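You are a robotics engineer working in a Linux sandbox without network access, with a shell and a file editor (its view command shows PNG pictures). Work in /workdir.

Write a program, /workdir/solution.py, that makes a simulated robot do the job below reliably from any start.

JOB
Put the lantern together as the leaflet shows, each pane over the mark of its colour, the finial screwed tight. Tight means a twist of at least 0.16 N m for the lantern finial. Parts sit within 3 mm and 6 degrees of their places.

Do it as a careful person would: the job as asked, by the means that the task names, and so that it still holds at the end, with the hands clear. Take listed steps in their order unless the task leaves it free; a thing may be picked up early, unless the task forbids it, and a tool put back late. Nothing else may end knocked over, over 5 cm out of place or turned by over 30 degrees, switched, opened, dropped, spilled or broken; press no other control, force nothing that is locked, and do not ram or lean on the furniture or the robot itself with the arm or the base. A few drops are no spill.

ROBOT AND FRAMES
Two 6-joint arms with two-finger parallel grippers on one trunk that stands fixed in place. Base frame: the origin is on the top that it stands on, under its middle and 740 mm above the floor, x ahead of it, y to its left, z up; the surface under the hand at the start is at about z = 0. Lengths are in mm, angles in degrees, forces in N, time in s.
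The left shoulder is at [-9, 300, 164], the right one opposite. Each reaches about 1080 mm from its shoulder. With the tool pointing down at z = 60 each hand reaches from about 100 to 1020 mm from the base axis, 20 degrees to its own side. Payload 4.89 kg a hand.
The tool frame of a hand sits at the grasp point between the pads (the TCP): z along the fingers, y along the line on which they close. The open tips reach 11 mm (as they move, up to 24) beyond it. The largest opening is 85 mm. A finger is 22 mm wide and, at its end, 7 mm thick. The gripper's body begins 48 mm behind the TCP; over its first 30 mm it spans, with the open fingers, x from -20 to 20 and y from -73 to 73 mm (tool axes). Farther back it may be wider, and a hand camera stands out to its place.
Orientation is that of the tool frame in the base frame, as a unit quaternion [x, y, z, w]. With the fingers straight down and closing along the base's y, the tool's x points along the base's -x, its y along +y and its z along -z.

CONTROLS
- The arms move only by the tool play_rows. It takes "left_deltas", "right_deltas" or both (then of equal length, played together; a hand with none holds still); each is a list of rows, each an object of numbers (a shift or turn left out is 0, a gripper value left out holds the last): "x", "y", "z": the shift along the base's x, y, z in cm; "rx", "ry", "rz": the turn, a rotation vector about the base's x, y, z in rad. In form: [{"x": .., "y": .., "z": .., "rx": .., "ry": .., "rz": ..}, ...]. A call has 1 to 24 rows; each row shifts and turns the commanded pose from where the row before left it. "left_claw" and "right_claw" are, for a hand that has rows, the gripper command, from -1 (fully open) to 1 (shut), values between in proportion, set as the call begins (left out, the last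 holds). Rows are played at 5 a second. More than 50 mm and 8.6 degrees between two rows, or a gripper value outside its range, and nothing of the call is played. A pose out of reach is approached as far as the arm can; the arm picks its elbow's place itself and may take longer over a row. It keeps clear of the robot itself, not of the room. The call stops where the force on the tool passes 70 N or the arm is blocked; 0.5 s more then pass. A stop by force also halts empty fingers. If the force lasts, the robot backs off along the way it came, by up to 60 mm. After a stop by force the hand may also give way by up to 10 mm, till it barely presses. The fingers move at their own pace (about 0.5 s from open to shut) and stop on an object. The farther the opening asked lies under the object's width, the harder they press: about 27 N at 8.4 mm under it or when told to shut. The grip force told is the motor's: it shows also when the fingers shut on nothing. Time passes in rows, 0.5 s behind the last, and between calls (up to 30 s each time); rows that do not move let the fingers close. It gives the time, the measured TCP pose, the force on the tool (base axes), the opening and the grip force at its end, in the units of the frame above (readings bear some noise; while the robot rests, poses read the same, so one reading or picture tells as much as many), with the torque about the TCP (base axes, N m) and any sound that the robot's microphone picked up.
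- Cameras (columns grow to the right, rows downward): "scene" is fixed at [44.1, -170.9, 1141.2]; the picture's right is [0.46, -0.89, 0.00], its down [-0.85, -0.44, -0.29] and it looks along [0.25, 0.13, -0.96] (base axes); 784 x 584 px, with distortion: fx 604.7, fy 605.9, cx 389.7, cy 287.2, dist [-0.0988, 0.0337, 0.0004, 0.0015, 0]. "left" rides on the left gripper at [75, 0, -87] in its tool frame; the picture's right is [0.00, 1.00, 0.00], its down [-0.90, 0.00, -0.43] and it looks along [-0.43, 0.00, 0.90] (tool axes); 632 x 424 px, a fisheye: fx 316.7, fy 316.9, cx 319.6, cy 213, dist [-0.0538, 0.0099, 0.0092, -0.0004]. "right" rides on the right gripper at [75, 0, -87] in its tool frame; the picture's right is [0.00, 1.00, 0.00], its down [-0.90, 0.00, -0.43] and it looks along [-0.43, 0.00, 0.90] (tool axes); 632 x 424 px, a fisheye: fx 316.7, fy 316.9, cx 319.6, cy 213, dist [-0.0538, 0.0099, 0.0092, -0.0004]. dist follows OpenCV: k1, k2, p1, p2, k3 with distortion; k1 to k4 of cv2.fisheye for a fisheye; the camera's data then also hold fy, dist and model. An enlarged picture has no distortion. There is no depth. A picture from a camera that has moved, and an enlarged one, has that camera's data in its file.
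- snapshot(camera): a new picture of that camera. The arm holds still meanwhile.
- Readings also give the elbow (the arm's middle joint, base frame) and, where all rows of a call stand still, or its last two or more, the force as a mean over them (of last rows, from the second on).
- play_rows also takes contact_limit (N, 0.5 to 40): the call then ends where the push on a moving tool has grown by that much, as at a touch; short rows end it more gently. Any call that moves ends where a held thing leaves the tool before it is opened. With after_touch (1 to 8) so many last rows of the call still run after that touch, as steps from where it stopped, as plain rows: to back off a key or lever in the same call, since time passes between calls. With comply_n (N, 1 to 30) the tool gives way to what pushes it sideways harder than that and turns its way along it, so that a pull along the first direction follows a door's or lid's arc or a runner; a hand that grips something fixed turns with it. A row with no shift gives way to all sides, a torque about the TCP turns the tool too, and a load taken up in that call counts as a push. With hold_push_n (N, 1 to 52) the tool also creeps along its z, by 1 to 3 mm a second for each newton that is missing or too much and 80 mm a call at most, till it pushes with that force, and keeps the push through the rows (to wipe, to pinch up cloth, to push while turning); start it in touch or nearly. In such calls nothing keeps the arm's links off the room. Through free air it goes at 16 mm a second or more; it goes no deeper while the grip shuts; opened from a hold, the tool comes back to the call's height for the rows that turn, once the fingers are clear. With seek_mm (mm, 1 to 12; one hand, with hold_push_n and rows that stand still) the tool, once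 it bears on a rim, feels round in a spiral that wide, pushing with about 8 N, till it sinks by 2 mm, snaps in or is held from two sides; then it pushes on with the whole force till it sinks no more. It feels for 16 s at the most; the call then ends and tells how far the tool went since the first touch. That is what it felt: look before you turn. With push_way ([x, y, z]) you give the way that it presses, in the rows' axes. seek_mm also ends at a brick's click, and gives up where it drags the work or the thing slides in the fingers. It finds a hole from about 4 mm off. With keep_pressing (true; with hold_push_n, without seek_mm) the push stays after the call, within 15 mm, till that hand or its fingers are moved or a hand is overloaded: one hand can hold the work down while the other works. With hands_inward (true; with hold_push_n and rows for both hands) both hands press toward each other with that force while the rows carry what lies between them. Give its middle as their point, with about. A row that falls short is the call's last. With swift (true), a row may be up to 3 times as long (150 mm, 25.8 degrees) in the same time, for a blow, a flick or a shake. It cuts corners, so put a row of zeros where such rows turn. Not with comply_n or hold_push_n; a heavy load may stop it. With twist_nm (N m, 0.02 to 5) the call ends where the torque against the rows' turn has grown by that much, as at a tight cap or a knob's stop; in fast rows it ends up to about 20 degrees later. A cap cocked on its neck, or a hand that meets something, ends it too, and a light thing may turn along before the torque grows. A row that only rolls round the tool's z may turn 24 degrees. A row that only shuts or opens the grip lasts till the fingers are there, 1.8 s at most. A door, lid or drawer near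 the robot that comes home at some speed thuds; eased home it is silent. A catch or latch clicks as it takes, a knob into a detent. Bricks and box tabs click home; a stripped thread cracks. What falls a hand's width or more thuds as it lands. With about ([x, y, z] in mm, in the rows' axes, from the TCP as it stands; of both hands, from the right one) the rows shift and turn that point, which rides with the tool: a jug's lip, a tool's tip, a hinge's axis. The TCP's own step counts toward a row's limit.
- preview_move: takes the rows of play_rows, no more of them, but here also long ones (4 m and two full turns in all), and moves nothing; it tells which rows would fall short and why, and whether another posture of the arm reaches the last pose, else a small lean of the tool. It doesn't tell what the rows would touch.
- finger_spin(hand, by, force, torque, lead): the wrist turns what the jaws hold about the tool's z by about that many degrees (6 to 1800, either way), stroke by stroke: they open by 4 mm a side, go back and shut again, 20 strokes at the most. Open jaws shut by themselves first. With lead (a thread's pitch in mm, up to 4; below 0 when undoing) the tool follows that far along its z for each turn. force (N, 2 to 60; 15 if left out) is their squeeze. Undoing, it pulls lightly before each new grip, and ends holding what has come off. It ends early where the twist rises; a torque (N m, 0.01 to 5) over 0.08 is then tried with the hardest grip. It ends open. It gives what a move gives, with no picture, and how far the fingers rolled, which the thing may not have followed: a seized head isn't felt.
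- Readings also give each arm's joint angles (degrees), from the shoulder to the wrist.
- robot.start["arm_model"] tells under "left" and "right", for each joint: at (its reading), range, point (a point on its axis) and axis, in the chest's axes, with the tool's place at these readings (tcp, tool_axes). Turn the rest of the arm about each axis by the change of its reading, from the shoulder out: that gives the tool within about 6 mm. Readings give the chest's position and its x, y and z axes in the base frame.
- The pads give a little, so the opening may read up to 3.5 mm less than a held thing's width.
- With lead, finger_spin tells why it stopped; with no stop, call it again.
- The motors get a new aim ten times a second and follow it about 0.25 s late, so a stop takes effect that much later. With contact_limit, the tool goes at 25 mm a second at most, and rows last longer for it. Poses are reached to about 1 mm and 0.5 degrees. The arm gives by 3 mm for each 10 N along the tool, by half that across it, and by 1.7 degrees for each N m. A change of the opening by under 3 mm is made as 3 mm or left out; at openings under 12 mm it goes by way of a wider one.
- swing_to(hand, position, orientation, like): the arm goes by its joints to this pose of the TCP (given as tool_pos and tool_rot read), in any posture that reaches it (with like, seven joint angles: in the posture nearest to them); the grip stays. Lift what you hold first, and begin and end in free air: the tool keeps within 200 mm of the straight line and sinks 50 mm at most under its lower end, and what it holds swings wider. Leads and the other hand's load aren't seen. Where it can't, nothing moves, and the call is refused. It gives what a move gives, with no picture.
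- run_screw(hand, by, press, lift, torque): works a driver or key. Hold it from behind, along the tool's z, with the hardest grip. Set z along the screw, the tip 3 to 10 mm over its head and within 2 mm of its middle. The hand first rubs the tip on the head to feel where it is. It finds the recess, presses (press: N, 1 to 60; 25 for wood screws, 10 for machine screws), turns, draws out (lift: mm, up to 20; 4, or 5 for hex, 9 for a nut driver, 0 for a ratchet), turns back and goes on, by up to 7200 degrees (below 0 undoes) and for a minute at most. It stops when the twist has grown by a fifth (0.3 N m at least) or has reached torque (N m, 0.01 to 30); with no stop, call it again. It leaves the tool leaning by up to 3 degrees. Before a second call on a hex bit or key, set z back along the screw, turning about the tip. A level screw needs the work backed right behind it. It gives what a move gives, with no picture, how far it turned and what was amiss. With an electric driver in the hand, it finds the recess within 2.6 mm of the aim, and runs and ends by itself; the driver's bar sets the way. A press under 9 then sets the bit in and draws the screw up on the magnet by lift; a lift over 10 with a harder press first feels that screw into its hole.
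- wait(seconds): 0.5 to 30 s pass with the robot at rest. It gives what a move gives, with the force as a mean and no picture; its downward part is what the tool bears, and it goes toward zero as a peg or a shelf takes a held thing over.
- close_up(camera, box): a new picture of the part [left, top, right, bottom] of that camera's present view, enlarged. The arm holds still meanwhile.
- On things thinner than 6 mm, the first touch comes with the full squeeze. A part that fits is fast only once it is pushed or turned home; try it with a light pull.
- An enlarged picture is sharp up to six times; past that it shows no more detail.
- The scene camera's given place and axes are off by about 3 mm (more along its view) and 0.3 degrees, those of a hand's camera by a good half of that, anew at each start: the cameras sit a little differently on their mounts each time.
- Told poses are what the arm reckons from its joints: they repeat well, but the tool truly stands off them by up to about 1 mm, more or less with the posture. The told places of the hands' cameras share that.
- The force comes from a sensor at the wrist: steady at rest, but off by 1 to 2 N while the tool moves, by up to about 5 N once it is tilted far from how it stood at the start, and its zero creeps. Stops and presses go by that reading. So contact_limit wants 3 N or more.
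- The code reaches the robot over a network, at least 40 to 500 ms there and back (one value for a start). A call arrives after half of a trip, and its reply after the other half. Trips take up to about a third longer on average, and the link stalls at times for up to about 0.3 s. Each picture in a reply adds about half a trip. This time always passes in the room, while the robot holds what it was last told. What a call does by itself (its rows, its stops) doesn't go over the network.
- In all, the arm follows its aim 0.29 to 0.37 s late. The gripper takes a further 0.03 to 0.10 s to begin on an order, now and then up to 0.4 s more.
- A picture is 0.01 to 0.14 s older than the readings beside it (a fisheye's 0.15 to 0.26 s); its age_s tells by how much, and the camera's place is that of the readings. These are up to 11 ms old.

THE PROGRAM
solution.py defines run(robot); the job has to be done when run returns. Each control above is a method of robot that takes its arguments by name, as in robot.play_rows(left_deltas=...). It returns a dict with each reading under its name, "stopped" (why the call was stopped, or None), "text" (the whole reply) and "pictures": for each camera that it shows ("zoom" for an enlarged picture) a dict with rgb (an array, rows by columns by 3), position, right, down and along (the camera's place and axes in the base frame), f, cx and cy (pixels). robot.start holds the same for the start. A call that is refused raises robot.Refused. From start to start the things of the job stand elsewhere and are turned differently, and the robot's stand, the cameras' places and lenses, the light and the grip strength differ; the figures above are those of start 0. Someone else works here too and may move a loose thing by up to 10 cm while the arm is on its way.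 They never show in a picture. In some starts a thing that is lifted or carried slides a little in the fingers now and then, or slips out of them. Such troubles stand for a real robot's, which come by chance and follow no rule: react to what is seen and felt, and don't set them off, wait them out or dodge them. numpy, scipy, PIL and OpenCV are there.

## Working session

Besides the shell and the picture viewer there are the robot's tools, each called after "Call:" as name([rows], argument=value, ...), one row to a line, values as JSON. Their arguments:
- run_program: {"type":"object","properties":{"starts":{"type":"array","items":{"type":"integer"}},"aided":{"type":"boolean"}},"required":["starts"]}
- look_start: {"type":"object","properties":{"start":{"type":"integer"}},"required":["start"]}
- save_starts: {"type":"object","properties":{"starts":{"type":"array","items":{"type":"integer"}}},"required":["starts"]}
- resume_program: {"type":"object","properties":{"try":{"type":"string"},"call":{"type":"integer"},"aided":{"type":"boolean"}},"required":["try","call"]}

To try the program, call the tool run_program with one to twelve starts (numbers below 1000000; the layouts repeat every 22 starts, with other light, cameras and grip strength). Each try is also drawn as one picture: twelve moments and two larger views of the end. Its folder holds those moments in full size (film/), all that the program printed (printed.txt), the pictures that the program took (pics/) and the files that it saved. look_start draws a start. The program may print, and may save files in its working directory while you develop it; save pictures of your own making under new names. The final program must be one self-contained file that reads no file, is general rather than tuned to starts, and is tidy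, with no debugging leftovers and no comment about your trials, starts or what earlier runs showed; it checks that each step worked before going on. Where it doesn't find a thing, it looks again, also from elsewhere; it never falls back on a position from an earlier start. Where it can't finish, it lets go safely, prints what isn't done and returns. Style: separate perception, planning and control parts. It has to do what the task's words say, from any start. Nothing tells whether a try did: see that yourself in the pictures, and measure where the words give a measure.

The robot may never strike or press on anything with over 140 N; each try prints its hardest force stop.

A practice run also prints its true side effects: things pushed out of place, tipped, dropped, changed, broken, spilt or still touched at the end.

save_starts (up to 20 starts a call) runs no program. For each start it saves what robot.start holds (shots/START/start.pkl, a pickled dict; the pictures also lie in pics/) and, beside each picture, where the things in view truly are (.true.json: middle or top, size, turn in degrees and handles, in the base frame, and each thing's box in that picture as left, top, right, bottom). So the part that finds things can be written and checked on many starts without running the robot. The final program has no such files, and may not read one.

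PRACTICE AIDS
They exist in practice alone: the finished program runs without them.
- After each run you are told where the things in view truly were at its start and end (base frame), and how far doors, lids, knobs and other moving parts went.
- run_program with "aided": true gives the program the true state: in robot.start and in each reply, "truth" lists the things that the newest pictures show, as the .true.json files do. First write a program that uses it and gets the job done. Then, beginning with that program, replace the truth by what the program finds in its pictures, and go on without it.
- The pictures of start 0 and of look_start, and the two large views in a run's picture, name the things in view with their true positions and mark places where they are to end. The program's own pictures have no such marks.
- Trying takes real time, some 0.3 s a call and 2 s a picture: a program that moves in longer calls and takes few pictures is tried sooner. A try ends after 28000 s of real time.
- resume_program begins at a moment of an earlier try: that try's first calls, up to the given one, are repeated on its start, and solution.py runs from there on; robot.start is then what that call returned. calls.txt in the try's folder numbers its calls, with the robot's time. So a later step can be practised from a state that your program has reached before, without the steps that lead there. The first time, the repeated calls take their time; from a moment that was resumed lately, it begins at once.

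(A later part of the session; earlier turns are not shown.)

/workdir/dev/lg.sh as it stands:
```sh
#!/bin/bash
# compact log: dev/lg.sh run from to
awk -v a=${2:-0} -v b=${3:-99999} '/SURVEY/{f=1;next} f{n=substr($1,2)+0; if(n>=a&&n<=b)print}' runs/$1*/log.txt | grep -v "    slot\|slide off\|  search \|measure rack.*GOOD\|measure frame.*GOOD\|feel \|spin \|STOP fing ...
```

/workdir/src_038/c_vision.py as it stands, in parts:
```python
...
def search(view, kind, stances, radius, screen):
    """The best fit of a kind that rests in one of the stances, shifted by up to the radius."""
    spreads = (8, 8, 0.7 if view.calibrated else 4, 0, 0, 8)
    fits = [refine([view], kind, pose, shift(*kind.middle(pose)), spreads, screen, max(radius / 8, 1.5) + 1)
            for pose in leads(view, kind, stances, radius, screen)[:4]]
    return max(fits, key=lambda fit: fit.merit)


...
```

Call:
run_program(starts=[308,309,312,315,316,317,318,321,323,325,326,328], aided=true)

```text
start 308: the program ran to its end; ended at 1316 s after 406 calls; force stops 0; side effects: none; picture: runs/039_start308/film.png
truly, at the start (base frame, mm): lantern frame middle [326.0, -89.0, 58.0], turned 148.0 degrees; lantern pane middle [238.0, -290.0, 58.0], turned 12.0 degrees; lantern pane middle [359.0, 127.0, 58.0], turned 11.0 degrees; lantern roof middle [186.0, 239.0, 61.0], turned -156.0 degrees; lantern pane middle [369.0, 80.0, 58.0], turned 11.0 degrees; lantern pane middle [228.0, -243.0, 58.0], turned 12.0 degrees; lantern candle middle [245.0, -566.0, 36.0], turned 7.0 degrees; lantern pane middle [350.0, 174.0, 58.0], turned 11.0 degrees; lantern pane middle [248.0, -337.0, 58.0], turned 12.0 degrees; lantern pane middle [341.0, 221.0, 58.0], turned 11.0 degrees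; candle cup middle [373.0, -283.0, 15.0], turned -28.0 degrees; lantern dome middle [472.0, -248.0, 17.0], turned -145.0 degrees; lantern pane middle [258.0, -384.0, 58.0], turned 12.0 degrees; lantern finial middle [391.0, -431.0, 13.0], turned -137.0 degrees; leaflet middle [626.0, -106.0, 133.0], turned -89.0 degrees; pane holder middle [355.0, 150.0, 14.0], turned -79.0 degrees
truly, at the end (base frame, mm): lantern frame middle [326.0, -89.0, 58.0], turned 148.0 degrees; lantern pane middle [293.0, -143.0, 70.0], turned 148.0 degrees; lantern pane middle [386.0, -75.0, 70.0], turned 103.0 degrees; lantern roof middle [325.0, -89.0, 168.0], turned 149.0 degrees; lantern pane middle [358.0, -36.0, 70.0], turned -32.0 degrees; lantern pane middle [340.0, -150.0, 70.0], turned 13.0 degrees; lantern pane middle [273.0, -57.0, 70.0], turned -122.0 degrees; lantern pane middle [265.0, -103.0, 70.0], turned 103.0 degrees; lantern pane middle [312.0, -29.0, 70.0], turned 13.0 degrees; candle cup middle [326.0, -89.0, 39.0], turned 28.0 degrees; lantern dome middle [325.0, -89.0, 199.0], turned -136.0 degrees; lantern pane middle [378.0, -122.0, 70.0], turned 58.0 degrees; lantern finial middle [325.0, -89.0, 235.0], turned 13.0 degrees; pane holder middle [243.0, -313.0, 14.0], turned -78.0 degrees
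dome: the dome is not where it was

start 309: the program ran to its end; ended at 1434 s after 422 calls; force stops 0; side effects: none; picture: runs/039_start309/film.png
truly, at the start (base frame, mm): lantern frame middle [188.0, -96.0, 58.0], turned 95.0 degrees; lantern pane middle [202.0, -342.0, 58.0], turned -8.0 degrees; lantern pane middle [189.0, 106.0, 58.0], turned 3.0 degrees; lantern roof middle [272.0, 370.0, 61.0], turned 97.0 degrees; lantern pane middle [191.0, 58.0, 58.0], turned 3.0 degrees; lantern pane middle [208.0, -295.0, 58.0], turned -8.0 degrees; lantern candle middle [309.0, -133.0, 36.0], turned -14.0 degrees; lantern pane middle [186.0, 154.0, 58.0], turned 3.0 degrees; lantern pane middle [184.0, 202.0, 58.0], turned 3.0 degrees; candle cup middle [328.0, -290.0, 15.0], turned -146.0 degrees; lantern finial middle [326.0, -610.0, 13.0], turned 41.0 degrees; leaflet middle [549.0, -13.0, 133.0], turned -102.0 degrees
truly, at the end (base frame, mm): lantern frame middle [188.0, -96.0, 58.0], turned 95.0 degrees; lantern pane middle [127.0, -100.0, 70.0], turned 95.0 degrees; lantern pane middle [141.0, -55.0, 70.0], turned 50.0 degrees; lantern roof middle [188.0, -96.0, 168.0], turned 96.0 degrees; lantern pane middle [250.0, -91.0, 70.0], turned -85.0 degrees; lantern pane middle [148.0, -143.0, 70.0], turned -40.0 degrees; lantern candle middle [188.0, -95.0, 65.0], turned -10.0 degrees; lantern pane middle [183.0, -34.0, 70.0], turned 5.0 degrees; lantern pane middle [236.0, -136.0, 70.0], turned 50.0 degrees; lantern pane middle [228.0, -49.0, 70.0], turned -40.0 degrees; candle cup middle [188.0, -96.0, 39.0], turned -124.0 degrees; lantern dome middle [188.0, -96.0, 199.0], turned -177.0 degrees; lantern pane middle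 [192.0, -157.0, 70.0], turned 5.0 degrees; lantern finial middle [188.0, -96.0, 235.0], turned 19.0 degrees

start 312: the program ran to its end; ended at 1294 s after 381 calls; force stops 0; side effects: none; picture: runs/039_start312/film.png
truly, at the start (base frame, mm): lantern frame middle [304.0, -140.0, 58.0], turned 58.0 degrees; lantern pane middle [324.0, -355.0, 58.0], turned 28.0 degrees; lantern pane middle [288.0, 61.0, 58.0], turned -7.0 degrees; lantern roof middle [355.0, 335.0, 61.0], turned 87.0 degrees; lantern pane middle [282.0, 13.0, 58.0], turned -7.0 degrees; lantern pane middle [302.0, -313.0, 58.0], turned 28.0 degrees; lantern candle middle [196.0, -361.0, 36.0], turned 25.0 degrees; lantern pane middle [294.0, 108.0, 58.0], turned -7.0 degrees; lantern pane middle [347.0, -397.0, 58.0], turned 28.0 degrees; lantern pane middle [300.0, 156.0, 58.0], turned -7.0 degrees; candle cup middle [187.0, -581.0, 15.0], turned 129.0 degrees; lantern dome middle [472.0, -647.0, 17.0], turned 51.0 degrees; lantern pane middle [369.0, -440.0, 58.0], turned 28.0 degrees; lantern finial middle [258.0, -634.0, 13.0], turned -7.0 degrees; leaflet middle [585.0, -106.0, 133.0], turned -93.0 degrees; pane holder middle [336.0, -376.0, 14.0], turned -62.0 degrees
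truly, at the end (base frame, mm): lantern frame middle [304.0, -138.0, 58.0], turned 58.0 degrees; lantern pane middle [251.0, -105.0, 70.0], turned 58.0 degrees; lantern pane middle [290.0, -77.0, 70.0], turned 13.0 degrees; lantern roof middle [304.0, -138.0, 168.0], turned 102.0 degrees; lantern pane middle [356.0, -170.0, 70.0], turned 58.0 degrees; lantern pane middle [364.0, -124.0, 70.0], turned 103.0 degrees; lantern candle middle [304.0, -138.0, 65.0], turned 23.0 degrees; lantern pane middle [337.0, -86.0, 70.0], turned -32.0 degrees; lantern pane middle [318.0, -198.0, 70.0], turned 13.0 degrees; lantern pane middle [243.0, -153.0, 70.0], turned -77.0 degrees; candle cup middle [304.0, -138.0, 39.0], turned -130.0 degrees; lantern dome middle [304.0, -138.0, 199.0], turned 107.0 degrees; lantern pane middle [271.0, -190.0, 70.0], turned -32.0 degrees; lantern finial middle [304.0, -138.0, 235.0], turned 165.0 degrees; pane holder middle [335.0, -376.0, 14.0], turned -62.0 degrees
cup: the fingers did not close on it
cup: the cup is not where it was

start 315: the program ran to its end; ended at 1426 s after 434 calls; force stops 0; side effects: none; picture: runs/039_start315/film.png
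truly, at the start (base frame, mm): lantern frame middle [243.0, 174.0, 58.0], turned -86.0 degrees; lantern pane middle [280.0, 3.0, 58.0], turned -3.0 degrees; lantern pane middle [187.0, 360.0, 58.0], turned -16.0 degrees; lantern roof middle [193.0, 654.0, 61.0], turned 84.0 degrees; lantern pane middle [174.0, 313.0, 58.0], turned -16.0 degrees; lantern pane middle [282.0, 51.0, 58.0], turned -3.0 degrees; lantern candle middle [324.0, -238.0, 36.0], turned 141.0 degrees; lantern pane middle [200.0, 406.0, 58.0], turned -16.0 degrees; lantern pane middle [278.0, -45.0, 58.0], turned -3.0 degrees; lantern pane middle [213.0, 452.0, 58.0], turned -16.0 degrees; candle cup middle [489.0, -9.0, 15.0], turned -163.0 degrees; lantern dome middle [416.0, -206.0, 17.0], turned 170.0 degrees; lantern pane middle [275.0, -93.0, 58.0], turned -3.0 degrees; lantern finial middle [85.0, -2.0, 13.0], turned -136.0 degrees; pane holder middle [279.0, -21.0, 14.0], turned -93.0 degrees; pane holder middle [194.0, 383.0, 14.0], turned -106.0 degrees
truly, at the end (base frame, mm): lantern frame middle [242.0, 174.0, 58.0], turned -85.0 degrees; lantern pane middle [304.0, 179.0, 70.0], turned -85.0 degrees; lantern pane middle [195.0, 213.0, 70.0], turned -131.0 degrees; lantern roof middle [243.0, 174.0, 168.0], turned 4.0 degrees; lantern pane middle [180.0, 168.0, 70.0], turned -85.0 degrees; lantern pane middle [203.0, 127.0, 70.0], turned -40.0 degrees; lantern candle middle [243.0, 174.0, 65.0], turned 146.0 degrees; lantern pane middle [237.0, 235.0, 70.0], turned -175.0 degrees; lantern pane middle [290.0, 134.0, 70.0], turned 50.0 degrees; lantern pane middle [282.0, 221.0, 70.0], turned -40.0 degrees; candle cup middle [243.0, 173.0, 39.0], turned -145.0 degrees; lantern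 dome middle [243.0, 174.0, 199.0], turned -135.0 degrees; lantern pane middle [247.0, 112.0, 70.0], turned 5.0 degrees; lantern finial middle [243.0, 174.0, 235.0], turned -172.0 degrees; leaflet middle [530.0, 323.0, 133.0], turned -93.0 degrees

start 316: the program ran to its end; ended at 1274 s after 388 calls; force stops 0; side effects: none; picture: runs/039_start316/film.png
truly, at the start (base frame, mm): lantern frame middle [280.0, -78.0, 58.0], turned 82.0 degrees; lantern pane middle [275.0, -251.0, 58.0], turned 0.0 degrees; lantern pane middle [267.0, 178.0, 58.0], turned -15.0 degrees; lantern roof middle [423.0, 419.0, 61.0], turned -126.0 degrees; lantern pane middle [254.0, 132.0, 58.0], turned -15.0 degrees; lantern pane middle [275.0, -203.0, 58.0], turned 0.0 degrees; lantern candle middle [385.0, -209.0, 36.0], turned 134.0 degrees; lantern pane middle [279.0, 225.0, 58.0], turned -15.0 degrees; lantern pane middle [275.0, -299.0, 58.0], turned 0.0 degrees; lantern pane middle [291.0, 271.0, 58.0], turned -15.0 degrees; candle cup middle [129.0, -306.0, 15.0], turned 25.0 degrees; lantern dome middle [479.0, -443.0, 17.0], turned -113.0 degrees; lantern pane middle [275.0, -347.0, 58.0], turned 0.0 degrees; lantern finial middle [309.0, -515.0, 13.0], turned 100.0 degrees; leaflet middle [610.0, 26.0, 133.0], turned -99.0 degrees; pane holder middle [273.0, 201.0, 14.0], turned -105.0 degrees
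truly, at the end (base frame, mm): lantern frame middle [280.0, -78.0, 58.0], turned 82.0 degrees; lantern pane middle [218.0, -70.0, 70.0], turned 82.0 degrees; lantern pane middle [242.0, -29.0, 70.0], turned 37.0 degrees; lantern roof middle [280.0, -78.0, 168.0], turned 129.0 degrees; lantern pane middle [341.0, -87.0, 70.0], turned 82.0 degrees; lantern pane middle [288.0, -17.0, 70.0], turned -8.0 degrees; lantern pane middle [317.0, -128.0, 70.0], turned 37.0 degrees; lantern pane middle [230.0, -116.0, 70.0], turned -53.0 degrees; lantern dome middle [280.0, -79.0, 199.0], turned -42.0 degrees; lantern pane middle [272.0, -140.0, 70.0], turned 172.0 degrees; lantern finial middle [280.0, -78.0, 235.0], turned 28.0 degrees; pane holder middle [275.0, -275.0, 14.0], turned -90.0 degrees
dome: the fingers did not close on it
dome: the dome is not where it was

start 317: the program ran to its end; ended at 1321 s after 386 calls; force stops 0; side effects: none; picture: runs/039_start317/film.png
truly, at the start (base frame, mm): lantern frame middle [343.0, -117.0, 58.0], turned -8.0 degrees; lantern pane middle [280.0, -299.0, 58.0], turned -4.0 degrees; lantern pane middle [332.0, 78.0, 58.0], turned 12.0 degrees; lantern roof middle [350.0, 364.0, 61.0], turned -94.0 degrees; lantern pane middle [342.0, 31.0, 58.0], turned 12.0 degrees; lantern pane middle [283.0, -251.0, 58.0], turned -4.0 degrees; lantern candle middle [455.0, -266.0, 36.0], turned 150.0 degrees; lantern pane middle [322.0, 125.0, 58.0], turned 12.0 degrees; lantern pane middle [277.0, -347.0, 58.0], turned -4.0 degrees; lantern pane middle [312.0, 172.0, 58.0], turned 12.0 degrees; candle cup middle [368.0, -331.0, 15.0], turned -6.0 degrees; lantern dome middle [183.0, -211.0, 17.0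], turned -103.0 degrees; lantern pane middle [274.0, -395.0, 58.0], turned -4.0 degrees; lantern finial middle [300.0, -448.0, 13.0], turned 88.0 degrees; leaflet middle [639.0, -108.0, 133.0], turned -97.0 degrees; pane holder middle [327.0, 101.0, 14.0], turned -78.0 degrees
truly, at the end (base frame, mm): lantern frame middle [343.0, -117.0, 58.0], turned -8.0 degrees; lantern pane middle [334.0, -178.0, 70.0], turned -8.0 degrees; lantern pane middle [393.0, -79.0, 70.0], turned -53.0 degrees; lantern roof middle [344.0, -117.0, 168.0], turned -144.0 degrees; lantern pane middle [353.0, -56.0, 70.0], turned -8.0 degrees; lantern pane middle [381.0, -167.0, 70.0], turned 37.0 degrees; lantern candle middle [345.0, -116.0, 65.0], turned 159.0 degrees; lantern pane middle [405.0, -127.0, 70.0], turned 82.0 degrees; lantern pane middle [294.0, -154.0, 70.0], turned -53.0 degrees; lantern pane middle [306.0, -67.0, 70.0], turned 37.0 degrees; candle cup middle [344.0, -116.0, 39.0], turned 28.0 degrees; lantern dome middle [344.0, -117.0, 199.0], turned -90.0 degrees; lantern pane middle [282.0, -108.0, 70.0], turned 82.0 degrees; lantern finial middle [344.0, -117.0, 235.0], turned -128.0 degrees; pane holder middle [279.0, -323.0, 14.0], turned -94.0 degrees

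start 318: the program ran to its end; ended at 1332 s after 385 calls; force stops 0; side effects: none; picture: runs/039_start318/film.png
truly, at the start (base frame, mm): lantern frame middle [218.0, 208.0, 58.0], turned 55.0 degrees; lantern pane middle [224.0, -7.0, 58.0], turned -6.0 degrees; lantern pane middle [275.0, 401.0, 58.0], turned 0.0 degrees; lantern roof middle [200.0, 649.0, 61.0], turned 7.0 degrees; lantern pane middle [275.0, 353.0, 58.0], turned 0.0 degrees; lantern pane middle [229.0, 40.0, 58.0], turned -6.0 degrees; lantern candle middle [510.0, -313.0, 36.0], turned 9.0 degrees; lantern pane middle [275.0, 449.0, 58.0], turned 0.0 degrees; lantern pane middle [219.0, -55.0, 58.0], turned -6.0 degrees; lantern pane middle [275.0, 497.0, 58.0], turned 0.0 degrees; candle cup middle [499.0, -39.0, 15.0], turned 178.0 degrees; lantern dome middle [417.0, -226.0, 17.0], turned -39.0 degrees; lantern pane middle [215.0, -103.0, 58.0], turned -6.0 degrees; lantern finial middle [412.0, 8.0, 13.0], turned -43.0 degrees; pane holder middle [275.0, 425.0, 14.0], turned -90.0 degrees; leaflet middle [578.0, 296.0, 133.0], turned -104.0 degrees
truly, at the end (base frame, mm): lantern frame middle [225.0, 185.0, 58.0], turned 57.0 degrees; lantern pane middle [277.0, 150.0, 70.0], turned 57.0 degrees; lantern pane middle [211.0, 246.0, 70.0], turned -169.0 degrees; lantern roof middle [224.0, 185.0, 168.0], turned -78.0 degrees; lantern pane middle [173.0, 220.0, 70.0], turned 57.0 degrees; lantern pane middle [285.0, 197.0, 70.0], turned -78.0 degrees; lantern candle middle [225.0, 185.0, 65.0], turned 63.0 degrees; lantern pane middle [259.0, 236.0, 70.0], turned -33.0 degrees; lantern pane middle [237.0, 124.0, 70.0], turned 12.0 degrees; lantern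 pane middle [165.0, 172.0, 70.0], turned -78.0 degrees; candle cup middle [225.0, 184.0, 39.0], turned -151.0 degrees; lantern dome middle [224.0, 184.0, 199.0], turned 6.0 degrees; lantern pane middle [191.0, 133.0, 70.0], turned -34.0 degrees; lantern finial middle [224.0, 185.0, 235.0], turned 32.0 degrees; leaflet middle [578.0, 296.0, 133.0], turned -104.0 degrees; pane holder middle [275.0, 425.0, 14.0], turned -90.0 degrees

start 321: the program ran to its end; ended at 1316 s after 392 calls; force stops 0; side effects: none; picture: runs/039_start321/film.png
truly, at the start (base frame, mm): lantern frame middle [257.0, 118.0, 58.0], turned 95.0 degrees; lantern pane middle [230.0, -68.0, 58.0], turned 0.0 degrees; lantern pane middle [302.0, 337.0, 58.0], turned -17.0 degrees; lantern roof middle [300.0, 623.0, 61.0], turned -24.0 degrees; lantern pane middle [288.0, 291.0, 58.0], turned -17.0 degrees; lantern pane middle [231.0, -20.0, 58.0], turned 0.0 degrees; lantern candle middle [373.0, -247.0, 36.0], turned 125.0 degrees; lantern pane middle [316.0, 383.0, 58.0], turned -17.0 degrees; lantern pane middle [230.0, -116.0, 58.0], turned 0.0 degrees; lantern pane middle [331.0, 428.0, 58.0], turned -17.0 degrees; candle cup middle [175.0, -337.0, 15.0], turned 118.0 degrees; lantern dome middle [256.0, -236.0, 17.0], turned 96.0 degrees; lantern pane middle [230.0, -164.0, 58.0], turned 0.0 degrees; lantern finial middle [75.0, -161.0, 13.0], turned 122.0 degrees; leaflet middle [518.0, 67.0, 133.0], turned -85.0 degrees; pane holder middle [309.0, 360.0, 14.0], turned -107.0 degrees
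truly, at the end (base frame, mm): lantern frame middle [256.0, 117.0, 58.0], turned 95.0 degrees; lantern pane middle [317.0, 122.0, 70.0], turned -85.0 degrees; lantern pane middle [208.0, 157.0, 70.0], turned -130.0 degrees; lantern roof middle [256.0, 117.0, 168.0], turned -86.0 degrees; lantern pane middle [195.0, 111.0, 70.0], turned -85.0 degrees; lantern pane middle [216.0, 69.0, 70.0], turned -40.0 degrees; lantern candle middle [257.0, 118.0, 65.0], turned 145.0 degrees; lantern pane middle [261.0, 55.0, 70.0], turned 5.0 degrees; lantern pane middle [304.0, 76.0, 70.0], turned 50.0 degrees; lantern pane middle [296.0, 164.0, 70.0], turned -40.0 degrees; lantern dome middle [256.0, 117.0, 199.0], turned 147.0 degrees; lantern pane middle [251.0, 179.0, 70.0], turned 5.0 degrees; lantern finial middle [256.0, 117.0, 235.0], turned -68.0 degrees; pane holder middle [309.0, 360.0, 14.0], turned -107.0 degrees

start 323: the program ran to its end; ended at 1306 s after 392 calls; force stops 0; side effects: none; picture: runs/039_start323/film.png
truly, at the start (base frame, mm): lantern frame middle [350.0, -89.0, 58.0], turned -61.0 degrees; lantern pane middle [221.0, -293.0, 58.0], turned 3.0 degrees; lantern pane middle [149.0, -14.0, 58.0], turned 3.0 degrees; lantern roof middle [252.0, 408.0, 61.0], turned -31.0 degrees; lantern pane middle [152.0, -61.0, 58.0], turned 3.0 degrees; lantern pane middle [218.0, -245.0, 58.0], turned 3.0 degrees; lantern candle middle [380.0, -341.0, 36.0], turned 100.0 degrees; lantern pane middle [147.0, 34.0, 58.0], turned 3.0 degrees; lantern pane middle [224.0, -341.0, 58.0], turned 3.0 degrees; lantern pane middle [144.0, 82.0, 58.0], turned 3.0 degrees; candle cup middle [302.0, -551.0, 15.0], turned 111.0 degrees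; lantern dome middle [380.0, -253.0, 17.0], turned 11.0 degrees; lantern pane middle [227.0, -389.0, 58.0], turned 3.0 degrees; lantern finial middle [350.0, -487.0, 13.0], turned 172.0 degrees; leaflet middle [584.0, -186.0, 133.0], turned -86.0 degrees
truly, at the end (base frame, mm): lantern frame middle [350.0, -89.0, 58.0], turned -61.0 degrees; lantern pane middle [296.0, -118.0, 70.0], turned -61.0 degrees; lantern pane middle [411.0, -106.0, 70.0], turned 74.0 degrees; lantern roof middle [350.0, -89.0, 168.0], turned -59.0 degrees; lantern pane middle [404.0, -59.0, 70.0], turned -61.0 degrees; lantern pane middle [333.0, -148.0, 70.0], turned -16.0 degrees; lantern candle middle [351.0, -88.0, 65.0], turned 146.0 degrees; lantern pane middle [320.0, -34.0, 70.0], turned 29.0 degrees; lantern pane middle [291.0, -72.0, 70.0], turned 74.0 degrees; lantern pane middle [368.0, -29.0, 70.0], turned -16.0 degrees; candle cup middle [351.0, -89.0, 39.0], turned 129.0 degrees; lantern dome middle [350.0, -89.0, 199.0], turned 55.0 degrees; lantern pane middle [381.0, -143.0, 70.0], turned 29.0 degrees; lantern finial middle [350.0, -89.0, 235.0], turned -63.0 degrees; leaflet middle [584.0, -186.0, 133.0], turned -86.0 degrees

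start 325: the program ran to its end; ended at 1560 s after 469 calls; force stops 0; side effects: none; picture: runs/039_start325/film.png
truly, at the start (base frame, mm): lantern frame middle [356.0, 42.0, 58.0], turned -104.0 degrees; lantern pane middle [169.0, -168.0, 58.0], turned 33.0 degrees; lantern pane middle [267.0, 260.0, 58.0], turned -20.0 degrees; lantern roof middle [360.0, 551.0, 61.0], turned -178.0 degrees; lantern pane middle [251.0, 215.0, 58.0], turned -20.0 degrees; lantern candle middle [327.0, -257.0, 36.0], turned -23.0 degrees; lantern pane middle [283.0, 305.0, 58.0], turned -20.0 degrees; lantern pane middle [195.0, -209.0, 58.0], turned 33.0 degrees; lantern pane middle [299.0, 350.0, 58.0], turned -20.0 degrees; candle cup middle [196.0, -355.0, 15.0], turned 158.0 degrees; lantern dome middle [355.0, -461.0, 17.0], turned 172.0 degrees; lantern pane middle [221.0, -249.0, 58.0], turned 33.0 degrees; lantern finial middle [334.0, -345.0, 13.0], turned -37.0 degrees; leaflet middle [574.0, -59.0, 133.0], turned -92.0 degrees
truly, at the end (base frame, mm): lantern frame middle [356.0, 43.0, 58.0], turned -104.0 degrees; lantern pane middle [295.0, 57.0, 70.0], turned 76.0 degrees; lantern pane middle [388.0, -10.0, 70.0], turned 31.0 degrees; lantern roof middle [355.0, 43.0, 168.0], turned 166.0 degrees; lantern pane middle [416.0, 28.0, 70.0], turned -104.0 degrees; lantern pane middle [302.0, 10.0, 70.0], turned 121.0 degrees; lantern candle middle [356.0, 42.0, 65.0], turned 6.0 degrees; lantern pane middle [340.0, -16.0, 70.0], turned 166.0 degrees; lantern pane middle [324.0, 95.0, 70.0], turned 31.0 degrees; lantern pane middle [410.0, 75.0, 70.0], turned -59.0 degrees; lantern dome middle [356.0, 42.0, 199.0], turned -78.0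 degrees; lantern pane middle [371.0, 102.0, 70.0], turned 166.0 degrees; lantern finial middle [355.0, 43.0, 235.0], turned 146.0 degrees; pane holder middle [275.0, 282.0, 14.0], turned -110.0 degrees
yellow pane: it slipped out of the fingers
blue pane: it slipped out of the fingers
roof: it slipped out of the fingers

start 326: the program ran to its end; ended at 1222 s after 357 calls; force stops 0; side effects: none; picture: runs/039_start326/film.png
truly, at the start (base frame, mm): lantern frame middle [324.0, -61.0, 58.0], turned 23.0 degrees; lantern pane middle [264.0, -255.0, 58.0], turned 8.0 degrees; lantern pane middle [369.0, 146.0, 58.0], turned -29.0 degrees; lantern roof middle [318.0, 424.0, 61.0], turned 76.0 degrees; lantern pane middle [346.0, 104.0, 58.0], turned -29.0 degrees; lantern pane middle [257.0, -207.0, 58.0], turned 8.0 degrees; lantern candle middle [279.0, -425.0, 36.0], turned -174.0 degrees; lantern pane middle [392.0, 188.0, 58.0], turned -29.0 degrees; lantern pane middle [271.0, -302.0, 58.0], turned 8.0 degrees; lantern pane middle [416.0, 230.0, 58.0], turned -29.0 degrees; candle cup middle [416.0, -220.0, 15.0], turned -97.0 degrees; lantern dome middle [232.0, -557.0, 17.0], turned -168.0 degrees; lantern pane middle [277.0, -350.0, 58.0], turned 8.0 degrees; pane holder middle [381.0, 167.0, 14.0], turned -119.0 degrees; leaflet middle [596.0, -155.0, 133.0], turned -86.0 degrees
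truly, at the end (base frame, mm): lantern frame middle [324.0, -61.0, 58.0], turned 23.0 degrees; lantern pane middle [348.0, -117.0, 70.0], turned 23.0 degrees; lantern pane middle [346.0, -2.0, 70.0], turned -21.0 degrees; lantern roof middle [324.0, -61.0, 168.0], turned -66.0 degrees; lantern pane middle [299.0, -3.0, 70.0], turned 23.0 degrees; lantern pane middle [267.0, -37.0, 70.0], turned 68.0 degrees; lantern candle middle [323.0, -60.0, 65.0], turned 179.0 degrees; lantern pane middle [380.0, -36.0, 70.0], turned -66.0 degrees; lantern pane middle [301.0, -117.0, 70.0], turned -22.0 degrees; lantern pane middle [381.0, -83.0, 70.0], turned 68.0 degrees; candle cup middle [323.0, -60.0, 39.0], turned -45.0 degrees; lantern dome middle [323.0, -61.0, 199.0], turned -129.0 degrees; lantern pane middle [267.0, -85.0, 70.0], turned -67.0 degrees; lantern finial middle [324.0, -61.0, 235.0], turned 8.0 degrees; leaflet middle [596.0, -155.0, 133.0], turned -86.0 degrees; pane holder middle [267.0, -279.0, 14.0], turned -82.0 degrees

start 328: the program ran to its end; ended at 1188 s after 363 calls; force stops 0; side effects: none; picture: runs/039_start328/film.png
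truly, at the start (base frame, mm): lantern frame middle [238.0, 114.0, 58.0], turned 76.0 degrees; lantern pane middle [307.0, -137.0, 58.0], turned 18.0 degrees; lantern pane middle [256.0, 328.0, 58.0], turned 14.0 degrees; lantern roof middle [311.0, 629.0, 61.0], turned -99.0 degrees; lantern pane middle [267.0, 281.0, 58.0], turned 14.0 degrees; lantern pane middle [292.0, -91.0, 58.0], turned 18.0 degrees; lantern candle middle [185.0, -287.0, 36.0], turned -93.0 degrees; lantern pane middle [245.0, 375.0, 58.0], turned 14.0 degrees; lantern pane middle [322.0, -182.0, 58.0], turned 18.0 degrees; lantern pane middle [233.0, 421.0, 58.0], turned 14.0 degrees; candle cup middle [106.0, -255.0, 15.0], turned -161.0 degrees; lantern dome middle [274.0, -377.0, 17.0], turned 142.0 degrees; lantern pane middle [337.0, -228.0, 58.0], turned 18.0 degrees; lantern finial middle [450.0, -117.0, 13.0], turned 177.0 degrees; leaflet middle [625.0, 198.0, 133.0], turned -97.0 degrees; pane holder middle [315.0, -160.0, 14.0], turned -72.0 degrees
truly, at the end (base frame, mm): lantern frame middle [238.0, 115.0, 58.0], turned 76.0 degrees; lantern pane middle [298.0, 101.0, 70.0], turned 76.0 degrees; lantern pane middle [206.0, 169.0, 70.0], turned 31.0 degrees; lantern roof middle [238.0, 115.0, 168.0], turned 166.0 degrees; lantern pane middle [179.0, 131.0, 70.0], turned 76.0 degrees; lantern pane middle [186.0, 84.0, 70.0], turned 121.0 degrees; lantern candle middle [238.0, 116.0, 65.0], turned -28.0 degrees; lantern pane middle [253.0, 176.0, 70.0], turned -14.0 degrees; lantern pane middle [270.0, 63.0, 70.0], turned 31.0 degrees; lantern pane middle [292.0, 148.0, 70.0], turned -59.0 degrees; candle cup middle [238.0, 116.0, 39.0], turned -117.0 degrees; lantern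 dome middle [237.0, 115.0, 199.0], turned -159.0 degrees; lantern pane middle [223.0, 56.0, 70.0], turned -14.0 degrees; lantern finial middle [238.0, 115.0, 235.0], turned 75.0 degrees; leaflet middle [625.0, 198.0, 133.0], turned -97.0 degrees; pane holder middle [250.0, 351.0, 14.0], turned -76.0 degrees
```

```bash
cd /workdir; python3 dev/rev.py runs/039_* | cut -c1-220 | head -70
```

```text
===== runs/039_start308 [406] END t=2005
[74] survey done; bad searches 11
[151]   sink h90.1 red pane
[181]   sink h8.6 yellow pane
[224]   sink h3.8 green pane
[269]   sink h3.2 blue pane
[313]   in_hand d[-0.9, 0.1, -6.8, 0.0, -0.0, 0.5] roof [324.3, -90.2, 230.9] yaw58.5 lean0.1 s0.83 p0.95 v0.79 m458 GOOD pic313 err[0.3, -0.2, -0.1] T(yaw149 tilt0)
[323]   measure dome [457.0, -239.6, 25.8] yaw60.4 lean70.0 s0.16 p0.00 v1.00 m-5 bad pic323 err[8.0, -44.6, 8.8] T(yaw-144 tilt0)
[325]   !_fetch Setback the dome is not where it was
[375]   in_hand d[2.6, 0.5, -0.6, -0.0, -0.2, 0.1] finial [167.8, 38.3, 89.3] yaw-149.6 lean0.3 s0.80 p0.93 v0.92 m78 GOOD pic375 err[-2.2, -1.7, -0.7] T(yaw47 tilt1)
[74]cup:r [93]candle:r30 [112]red:r [135]red:l [161]yellow:l [184]yellow:l [204]green:l [227]green:l [247]blue:r [272]blue:l [295]roof:r [320]dome:r [325]dome:r [345]finial:r90~ [362]finial:l45~ [381]finial:r
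===== runs/039_start309 [422] END t=2134
[71] survey done; bad searches 7
[150]   sink h90.9 red pane
[154]   sink h90.9 red pane
[158]   sink h91.0 red pane
[162]   sink h90.9 red pane
[71]cup:l [91]candle:l [112]red:l [135]red:l [172]yellow:l [192]yellow:l [212]green:l [232]green:r40~ [257]green:r [279]blue:r [300]blue:l15 [321]roof:r [345]dome:r40~ [363]dome:r [382]finial:r50~ [399]finial:r
===== runs/039_start312 [381] END t=2001
[49] survey done; bad searches 2
[57]   !_fetch Setback the fingers did not close on it
[59]   measure cup [191.3, -589.5, 18.0] yaw48.2 lean90.0 s0.05 p1.00 v1.00 m-71 bad pic59 err[77.3, -28.5, 3.0] T(yaw128 tilt0)
[61]   !_fetch Setback the cup is not where it was
[330]   in_hand d[-0.7, 0.8, 1.5, -0.1, 0.6, -0.0] dome [302.2, -136.0, 269.7] yaw13.1 lean0.3 s0.82 p0.96 v0.94 m124 GOOD pic330 err[-1.8, 1.0, 1.7] T(yaw108 tilt0)
[351]   in_hand d[1.8, 0.8, -0.2, 0.4, -0.5, -0.1] finial [510.9, 240.1, 89.1] yaw15.1 lean0.8 s0.88 p0.98 v0.95 m102 GOOD pic351 err[1.9, 1.1, 0.1] T(yaw-168 tilt1)
[367]   in_hand d[-0.7, -1.1, -0.3, 0.2, 1.5, 0.0] finial [302.9, -135.1, 305.4] yaw-136.9 lean1.5 s0.71 p0.84 v0.80 m64 GOOD pic367 err[-0.1, 1.9, -0.6] T(yaw-169 tilt1)
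[49]cup:r15 [57]cup:r15 [61]cup:r30~ [77]cup:r [95]candle:l15 [117]red:r [145]red:r [166]yellow:r [187]yellow:l [210]green:l [232]green:r [253]blue:r [274]blue:r [295]roof:r [318]dome:r [339]finial:r40~ [357]finial:r
===== runs/039_start315 [434] END t=2092
[55] survey done; bad searches 2
[183]   sink h15.9 yellow pane
[187]   sink h16.0 yellow pane
[191]   sink h16.0 yellow pane
[195]   sink h16.0 yellow pane
[199]   sink h15.8 yellow pane
[231]   sink h3.5 yellow pane
[386]   in_hand d[1.2, -0.3, -0.4, -0.1, 1.0, -0.1] finial [429.9, -59.3, 81.3] yaw-89.8 lean91.2 s0.94 p0.87 v0.86 m85 GOOD pic386 err[-1.1, -0.3, -2.7] T(yaw-166 tilt91
[404]   in_hand d[3.4, 0.2, -0.7, 0.2, -0.4, -0.0] finial [432.1, -57.3, 89.3] yaw44.7 lean0.3 s0.84 p0.95 v0.93 m89 GOOD pic404 err[2.1, 2.7, -0.7] T(yaw-120 tilt0)
[55]cup:r [73]candle:l [96]red:l [118]red:r15 [144]yellow:l [168]yellow:l30~ [211]yellow:l [234]green:l [254]green:r15 [278]blue:l [302]blue:r15 [328]roof:l [352]dome:l [374]finial:r120~ [392]finial:l40~ [410]finial:l
===== runs/039_start316 [388] END t=1906
[65] survey done; bad searches 10
[323]   !_fetch Setback the fingers did not close on it
[325]   measure dome [475.2, -432.2, 25.7] yaw-47.3 lean70.0 s0.03 p0.00 v1.00 m-7 bad pic325 err[75.2, -11.2, 8.7] T(yaw-108 tilt0)
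[327]   !_fetch Setback the dome is not where it was
[359]   in_hand d[1.0, 0.1, -0.2, 0.2, -0.4, -0.1] finial [449.2, -300.1, 89.6] yaw179.8 lean0.4 s0.81 p0.99 v0.92 m104 GOOD pic359 err[-1.8, -0.1, -0.4] T(yaw0 tilt0)
[65]cup:l30~ [82]cup:r [103]candle:r [123]red:r [144]red:r [165]yellow:r [186]yellow:r [207]green:r [228]green:l [251]blue:l [271]blue:l [291]roof:l [314]dome:r [323]dome:r [327]dome:r [348]finial:r45~ [365]finial:r
===== runs/039_start317 [386] END t=1983
[57] survey done; bad searches 1
[175]   sink h90.7 yellow pane
[313]   in_hand d[0.1, 0.4, 4.1, -0.1, -0.4, -0.0] dome [343.5, -116.1, 272.9] yaw-53.0 lean0.8 s0.85 p0.96 v0.90 m128 GOOD pic313 err[0.5, -0.1, -1.1] T(yaw-89 tilt0)
[355]   in_hand d[2.3, 0.9, 0.3, 0.1, -0.4, 0.0] finial [470.5, 202.5, 90.0] yaw60.0 lean0.3 s0.86 p0.95 v0.91 m91 GOOD pic355 err[0.5, 2.5, -1.0] T(yaw-105 tilt0)
[57]cup:r [76]candle:r [95]red:r [116]red:l [138]yellow:l [159]yellow:r [189]green:r [212]green:l [235]blue:l [258]blue:l [279]roof:l [302]dome:l [322]finial:r105~ [343]finial:l40~ [361]finial:r
===== runs/039_start318 [385] END t=1948
[65] survey done; bad searches 9
[82]cup:r [100]candle:r [121]red:l [145]red:r [167]yellow:l [191]yellow:l [211]green:r [232]green:l15 [253]blue:r [274]blue:r [296]roof:l [320]dome:l [342]finial:r50~ [359]finial:l
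===== runs/039_start321 [392] END t=1980
[67] survey done; bad searches 11
[307]   in_hand d[-0.5, -0.7, -0.2, -0.0, -0.1, -0.0] roof [255.2, 116.4, 237.3] yaw4.7 lean0.3 s0.77 p0.90 v0.79 m384 GOOD pic307 err[-1.8, -0.6, -0.7] T(yaw-85 tilt0)
[67]cup:l15~ [86]cup:l [105]candle:l [126]red:l [147]red:l [168]yellow:l [190]yellow:l [210]green:l [230]green:l [251]blue:l [272]blue:l [292]roof:l [314]dome:l [335]finial:l90~ [351]finial:l50~ [368]finial:l
===== runs/039_start323 [392] END t=1899
[57] survey done; bad searches 4
[360]   in_hand d[-1.1, -0.3, 2.9, 0.1, 2.5, -0.1] finial [451.2, 140.2, 92.1] yaw-164.8 lean2.9 s0.61 p1.00 v0.87 m52 GOOD pic360 err[1.2, 0.2, 2.1] T(yaw-1 tilt13)
[365]   sink h3.3 finial
[57]cup:r30~ [73]cup:r [91]candle:r [110]red:r [131]red:l [155]yellow:r [178]yellow:l [201]green:l [222]green:l [243]blue:r [266]blue:l [288]roof:r [311]dome:r [331]finial:r90~ [347]finial:l50~ [367]finial:r
===== runs/039_start325 [469] END t=2269
[65] survey done; bad searches 9
[176]   STOP play_rows stopped in row 5 (left hand): the held thing left the tool; the commanded pose is now the measured one None
[176]   !slide Setback it slipped out of the fingers
[176]   !_fetch Setback it slipped out of the fingers
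[222]   sink h2.6 yellow pane
[290]   sink h90.9 green pane
```

```bash
cd /workdir; dev/lg.sh 039_start312 | awk '/PICK cup/{f=1} f' | head -40 | cut -c1-150; echo; dev/lg.sh 039_start316 | awk '/PICK dome/{f=1} f' | head -30 | cut -c1-150
```

```text
[49] PICK cup right at [187,-579,15] tilt15 t=167
[51]   measure cup [186.5,-581,14.8] yaw-4.6 lean0.0 s0.98 p1.00 v1.00 m204 GOOD err[-0.5,0,-0.2] T(yaw129 tilt0)
[57]   !_fetch Setback the fingers did not close on it
[57] PICK cup right at [187,-581,15] tilt15 t=205
[59]   measure cup [191.3,-589.5,18] yaw48.2 lean90.0 s0.05 p1.00 v1.00 m-71 bad err[77.3,-28.5,3] T(yaw128 tilt0)
[61]   !_fetch Setback the cup is not where it was
[61] PICK cup right at [114,-561,15] tilt30 t=223
[63]   measure cup [113.1,-560.4,14.7] yaw-4.6 lean0.0 s0.98 p1.00 v1.00 m192 GOOD err[-0.9,0.6,-0.3] T(yaw128 tilt0)
[68] PUT final=False [150,-40,0] lean0
[71]   in_hand d[-1.4,-0.7,0.2,0,-0.2,-0] cup [150.1,-38.7,84.7] yaw-104.9 lean0.3 s0.96 p1.00 v0.88 m156 GOOD err[0.1,1.3,-0.3] T(yaw-105 tilt0)
[75]   sink h0.1 cup
[77] PICK cup right at [150,-40,15] tilt0 t=295
[79]   measure cup [150.2,-39.9,14.9] yaw-104.9 lean0.0 s0.98 p1.00 v1.00 m209 GOOD err[-0.8,1.1,-0.1] T(yaw-105 tilt0)
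[84] PUT final=True [304,-139,24] lean0
[87]   in_hand d[-0.2,-1.1,0.1,0,-0.6,-0] cup [304.1,-137.8,153.4] yaw-167.3 lean0.7 s0.93 p0.99 v0.88 m173 GOOD err[0.1,1.2,-0.6] T(yaw-131 tilt1)
[92]   sink h-0.2 cup
[95] PICK candle left at [195,-359,36] tilt15 t=363
[99]   measure candle [195.9,-361.4,35.4] yaw-0.6 lean0.0 s0.97 p1.00 v1.00 m148 GOOD err[-0.1,-0.4,-0.6] T(yaw25 tilt0)
[105] PUT final=True [304,-138,30] lean0
[108]   in_hand d[0.1,0.8,-0.5,-0.1,0.3,0] candle [305,-139.1,172.7] yaw-107.3 lean0.6 s0.83 p0.81 v0.87 m103 GOOD err[-0,-1.1,-0.3] T(yaw23 tilt0)
[114]   sink h-1.0 candle
[117] PICK red pane right at [282,13,56] tilt0 t=442
[128] PUT final=True [356,-174,24] lean0
[142]   sink h-1.5 red pane
[145] PICK red pane right at [324,-354,57] tilt0 t=567
[152] PUT final=True [251,-106,24] lean0
[163]   sink h-0.5 red pane
[166] PICK yellow pane right at [301,-312,57] tilt0 t=663
[174] PUT final=True [364,-125,24] lean0
[184]   sink h-0.8 yellow pane
[187] PICK yellow pane left at [299,157,56] tilt0 t=760
[194] PUT final=True [243,-152,24] lean0
[207]   sink h-0.9 yellow pane
[210] PICK green pane left at [294,108,56] tilt0 t=851
[218] PUT final=True [336,-86,24] lean0
[229]   sink h-1.1 green pane
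[232] PICK green pane right at [369,-438,57] tilt0 t=963
[239] PUT final=True [271,-192,24] lean0
[250]   sink h-0.9 green pane
[253] PICK blue pane right at [288,60,56] tilt0 t=1087

[314] PICK dome right at [477,-443,17] tilt0 t=1274
[317]   measure dome [478.3,-443.5,16.9] yaw2.4 lean0.0 s0.97 p1.00 v1.00 m180 GOOD err[-0.7,-0.5,-0.1] T(yaw-113 tilt0)
[323]   !_fetch Setback the fingers did not close on it
[323] PICK dome right at [478,-443,17] tilt0 t=1294
[325]   measure dome [475.2,-432.2,25.7] yaw-47.3 lean70.0 s0.03 p0.00 v1.00 m-7 bad err[75.2,-11.2,8.7] T(yaw-108 tilt0)
[327]   !_fetch Setback the dome is not where it was
[327] PICK dome right at [400,-421,17] tilt0 t=1301
[329]   measure dome [399.9,-421.1,17.1] yaw2.6 lean0.0 s0.99 p1.00 v1.00 m185 GOOD err[-0.1,-0.1,0.1] T(yaw-108 tilt0)
[334] PUT final=True [281,-77,182] lean0
[338]   measure roof [278.9,-78.4,167.4] yaw-52.7 lean0.0 s0.85 p1.00 v0.79 m466 GOOD err[-1.1,-0.4,-0.6] T(yaw127 tilt0)
[339]   in_hand d[-0.1,0.1,-1.1,-0.1,0,-0] dome [280.7,-76.9,267.9] yaw37.4 lean0.2 s0.86 p0.97 v0.91 m131 GOOD err[-0.3,0.1,-1.1] T(yaw-43 tilt0)
[345]   sink h-0.8 dome
[348] PICK finial right at [307,-515,13] tilt45 t=1383
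[351]   measure finial [308.2,-515.5,12.6] yaw75.2 lean90.0 s0.76 p0.99 v0.89 m93 GOOD err[-0.8,-0.5,-0.4] T(yaw100 tilt90)
[356] PUT final=False [450,-300,0] lean0
[359]   in_hand d[1,0.1,-0.2,0.2,-0.4,-0.1] finial [449.2,-300.1,89.6] yaw179.8 lean0.4 s0.81 p0.99 v0.92 m104 GOOD err[-1.8,-0.1,-0.4] T(yaw0 tilt0)
[363]   sink h-1.2 finial
[365] PICK finial right at [450,-300,20] tilt0 t=1455
[367]   measure finial [450.8,-300.4,19.7] yaw179.9 lean0.0 s0.79 p0.90 v0.93 m94 GOOD err[-1.2,-0.4,-0.3] T(yaw0 tilt0)
[372] PUT final=True [279,-78,216] lean0
[374]   measure roof [278.1,-78.4,167.4] yaw-52.7 lean0.0 s0.91 p1.00 v0.65 m427 GOOD err[-0.9,-0.4,-0.6] T(yaw127 tilt0)
[375]   in_hand d[1.3,0.4,-1.2,-0.2,-1,0] finial [280,-76.6,304.7] yaw52.0 lean1.0 s0.77 p0.86 v0.82 m79 GOOD err[0,0.4,-1.3] T(yaw52 tilt0)
[380]   sink h-1.0 finial
[388] END t=1906
```

```bash
cd /workdir; python3 dev/rev.py runs/039_start325 runs/039_start326 runs/039_start328 | cut -c1-200; cat > dev/sinks.py <<'EOF'
import re,sys,glob,collections
import numpy as np
S=collections.defaultdict(list)
for f in [f for a in sys.argv[1:] for f in glob.glob(a+'/log.txt')]:
    L=open(f).read().split('\n'); fin=None
    for i,l in enumerate(L):
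        if 'PUT final' in l: fin='True' in l
        m=re.search(r'sink h(\S+) (.*)',l)
        if m and float(m[1])<12: S[(m[2].split()[-1],fin)].append((float(m[1]),'touched=True' in L[i-1]))
for k,v in sorted(S.items()):
    h=np.array([a for a,_ in v]); print(k,len(v),'untouched',[a for a,t in v if not t],'pct',np.percentile(h,[0,10,50,90,100]).round(1))
EOF
python3 dev/sinks.py 'runs/039_*' 'runs/038_*' 'runs/034_*'; grep -h "spin" runs/039_*/log.txt | cut -c1-150 | grep True
```

```text
===== runs/039_start325 [469] END t=2269
[65] survey done; bad searches 9
[176]   STOP play_rows stopped in row 5 (left hand): the held thing left the tool; the commanded pose is now the measured one None
[176]   !slide Setback it slipped out of the fingers
[176]   !_fetch Setback it slipped out of the fingers
[222]   sink h2.6 yellow pane
[290]   sink h90.9 green pane
[330]   STOP play_rows stopped in row 5 (left hand): the held thing left the tool; the commanded pose is now the measured one None
[330]   !slide Setback it slipped out of the fingers
[330]   !_fetch Setback it slipped out of the fingers
[372]   STOP play_rows stopped in row 8 (left hand): the held thing left the tool; the commanded pose is now the measured one None
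[372]   !slide Setback it slipped out of the fingers
[372]   !_fetch Setback it slipped out of the fingers
[398]   in_hand d[0.5, -0.5, -10.0, -0.1, -0.1, 2.4] roof [354.8, 42.2, 227.9] yaw-57.1 lean0.4 s0.83 p0.91 v0.80 m447 GOOD pic398 err[-0.2, 0.2, -0.1] T(yaw168 tilt0)
[65]cup:l15~ [84]cup:l [104]candle:l [124]red:l [145]red:l [168]yellow:l [204]yellow:l [225]yellow:l [250]green:l [272]green:r [300]blue:r [320]blue:l [340]blue:l [363]roof:l [383]roof:l [405]dome:r [
===== runs/039_start326 [357] END t=1842
[55] survey done; bad searches 1
[177]   sink h91.2 yellow pane
[55]cup:r [74]candle:l [96]red:l [119]red:l [139]yellow:r [162]yellow:r [189]green:l [212]green:l [232]blue:l [253]blue:l [273]roof:l [296]dome:r15 [318]finial:r50~ [335]finial:r
===== runs/039_start328 [363] END t=1822
[60] survey done; bad searches 6
[60]cup:l [80]candle:l [99]red:l [121]red:r [145]yellow:r [167]yellow:r [187]green:r [209]green:r [234]blue:l [257]blue:r [280]roof:l [303]dome:l [323]finial:r50~ [338]finial:l
('candle', False) 8 untouched [-0.6] pct [-0.8 -0.7 -0.4  0.3  0.7]
('candle', True) 24 untouched [] pct [-1.  -0.9 -0.5  1.3  1.7]
('cup', False) 6 untouched [] pct [-0.6 -0.6 -0.3  0.2  0.2]
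('cup', True) 24 untouched [] pct [-1.2 -0.7 -0.5 -0.2  0.1]
('dome', False) 2 untouched [] pct [0.6 0.6 0.6 0.6 0.6]
('dome', True) 21 untouched [-1.0] pct [-1.  -0.8 -0.1  1.   1.1]
('finial', False) 28 untouched [-2.4, -1.9, -1.8, -1.6, -2.4, -2.1, -2.1, -2.0] pct [-2.4 -2.1 -0.7  0.   3.3]
('finial', True) 19 untouched [-1.3] pct [-1.6 -1.3 -0.7  0.6  1.6]
('pane', False) 12 untouched [] pct [-1.6 -1.6  0.   0.7  1.1]
('pane', True) 155 untouched [-3.0, -1.5, -0.6, -0.5, -1.0, -1.0, -0.8, -1.2, -2.3, -1.9, -1.6, -1.4, -1.9, -1.1, -1.5, -2.0, -2.2, -1.2, -1.9, -1.9, -0.9, -0.5, -0.8, -1.1, -0.5, -1.6] pct [-3.  -1.5 -0.9  0.7  8.6]
('roof', True) 22 untouched [] pct [-0.8 -0.6 -0.2  0.2  1.3]
[401]   spin True z242.2 rolled 364.0 T[0.02, 0.01, 0.02] the twist at the wrist rose to the torque asked for
[416]   spin True z240.9 rolled 361.0 T[0.08, 0.1, 0.01] the twist at the wrist rose to the torque asked for
[375]   spin True z242.6 rolled 400.0 T[0.15, 0.2, -0.02] the twist at the wrist rose to the torque asked for
[428]   spin True z241.1 rolled 351.0 T[-0.05, 0.02, 0.0] the twist at the wrist rose to the torque asked for
[383]   spin True z241.3 rolled 411.0 T[-0.01, 0.03, -0.01] the twist at the wrist rose to the torque asked for
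[381]   spin True z243.5 rolled 362.0 T[0.11, 0.21, -0.03] the twist at the wrist rose to the torque asked for
[380]   spin True z244.4 rolled 403.0 T[0.11, -0.04, -0.03] the twist at the wrist rose to the torque asked for
[386]   spin True z241.3 rolled 332.0 T[0.03, 0.14, 0.02] the twist at the wrist rose to the torque asked for
[387]   spin True z239.1 rolled 352.0 T[0.05, 0.08, 0.01] the twist at the wrist rose to the torque asked for
[464]   spin True z247.0 rolled 400.0 T[0.04, -0.02, 0.03] the twist at the wrist rose to the torque asked for
[352]   spin True z241.5 rolled 388.0 T[0.05, 0.08, 0.0] the twist at the wrist rose to the torque asked for
[358]   spin True z238.4 rolled 379.0 T[-0.11, 0.16, 0.02] the twist at the wrist rose to the torque asked for
```

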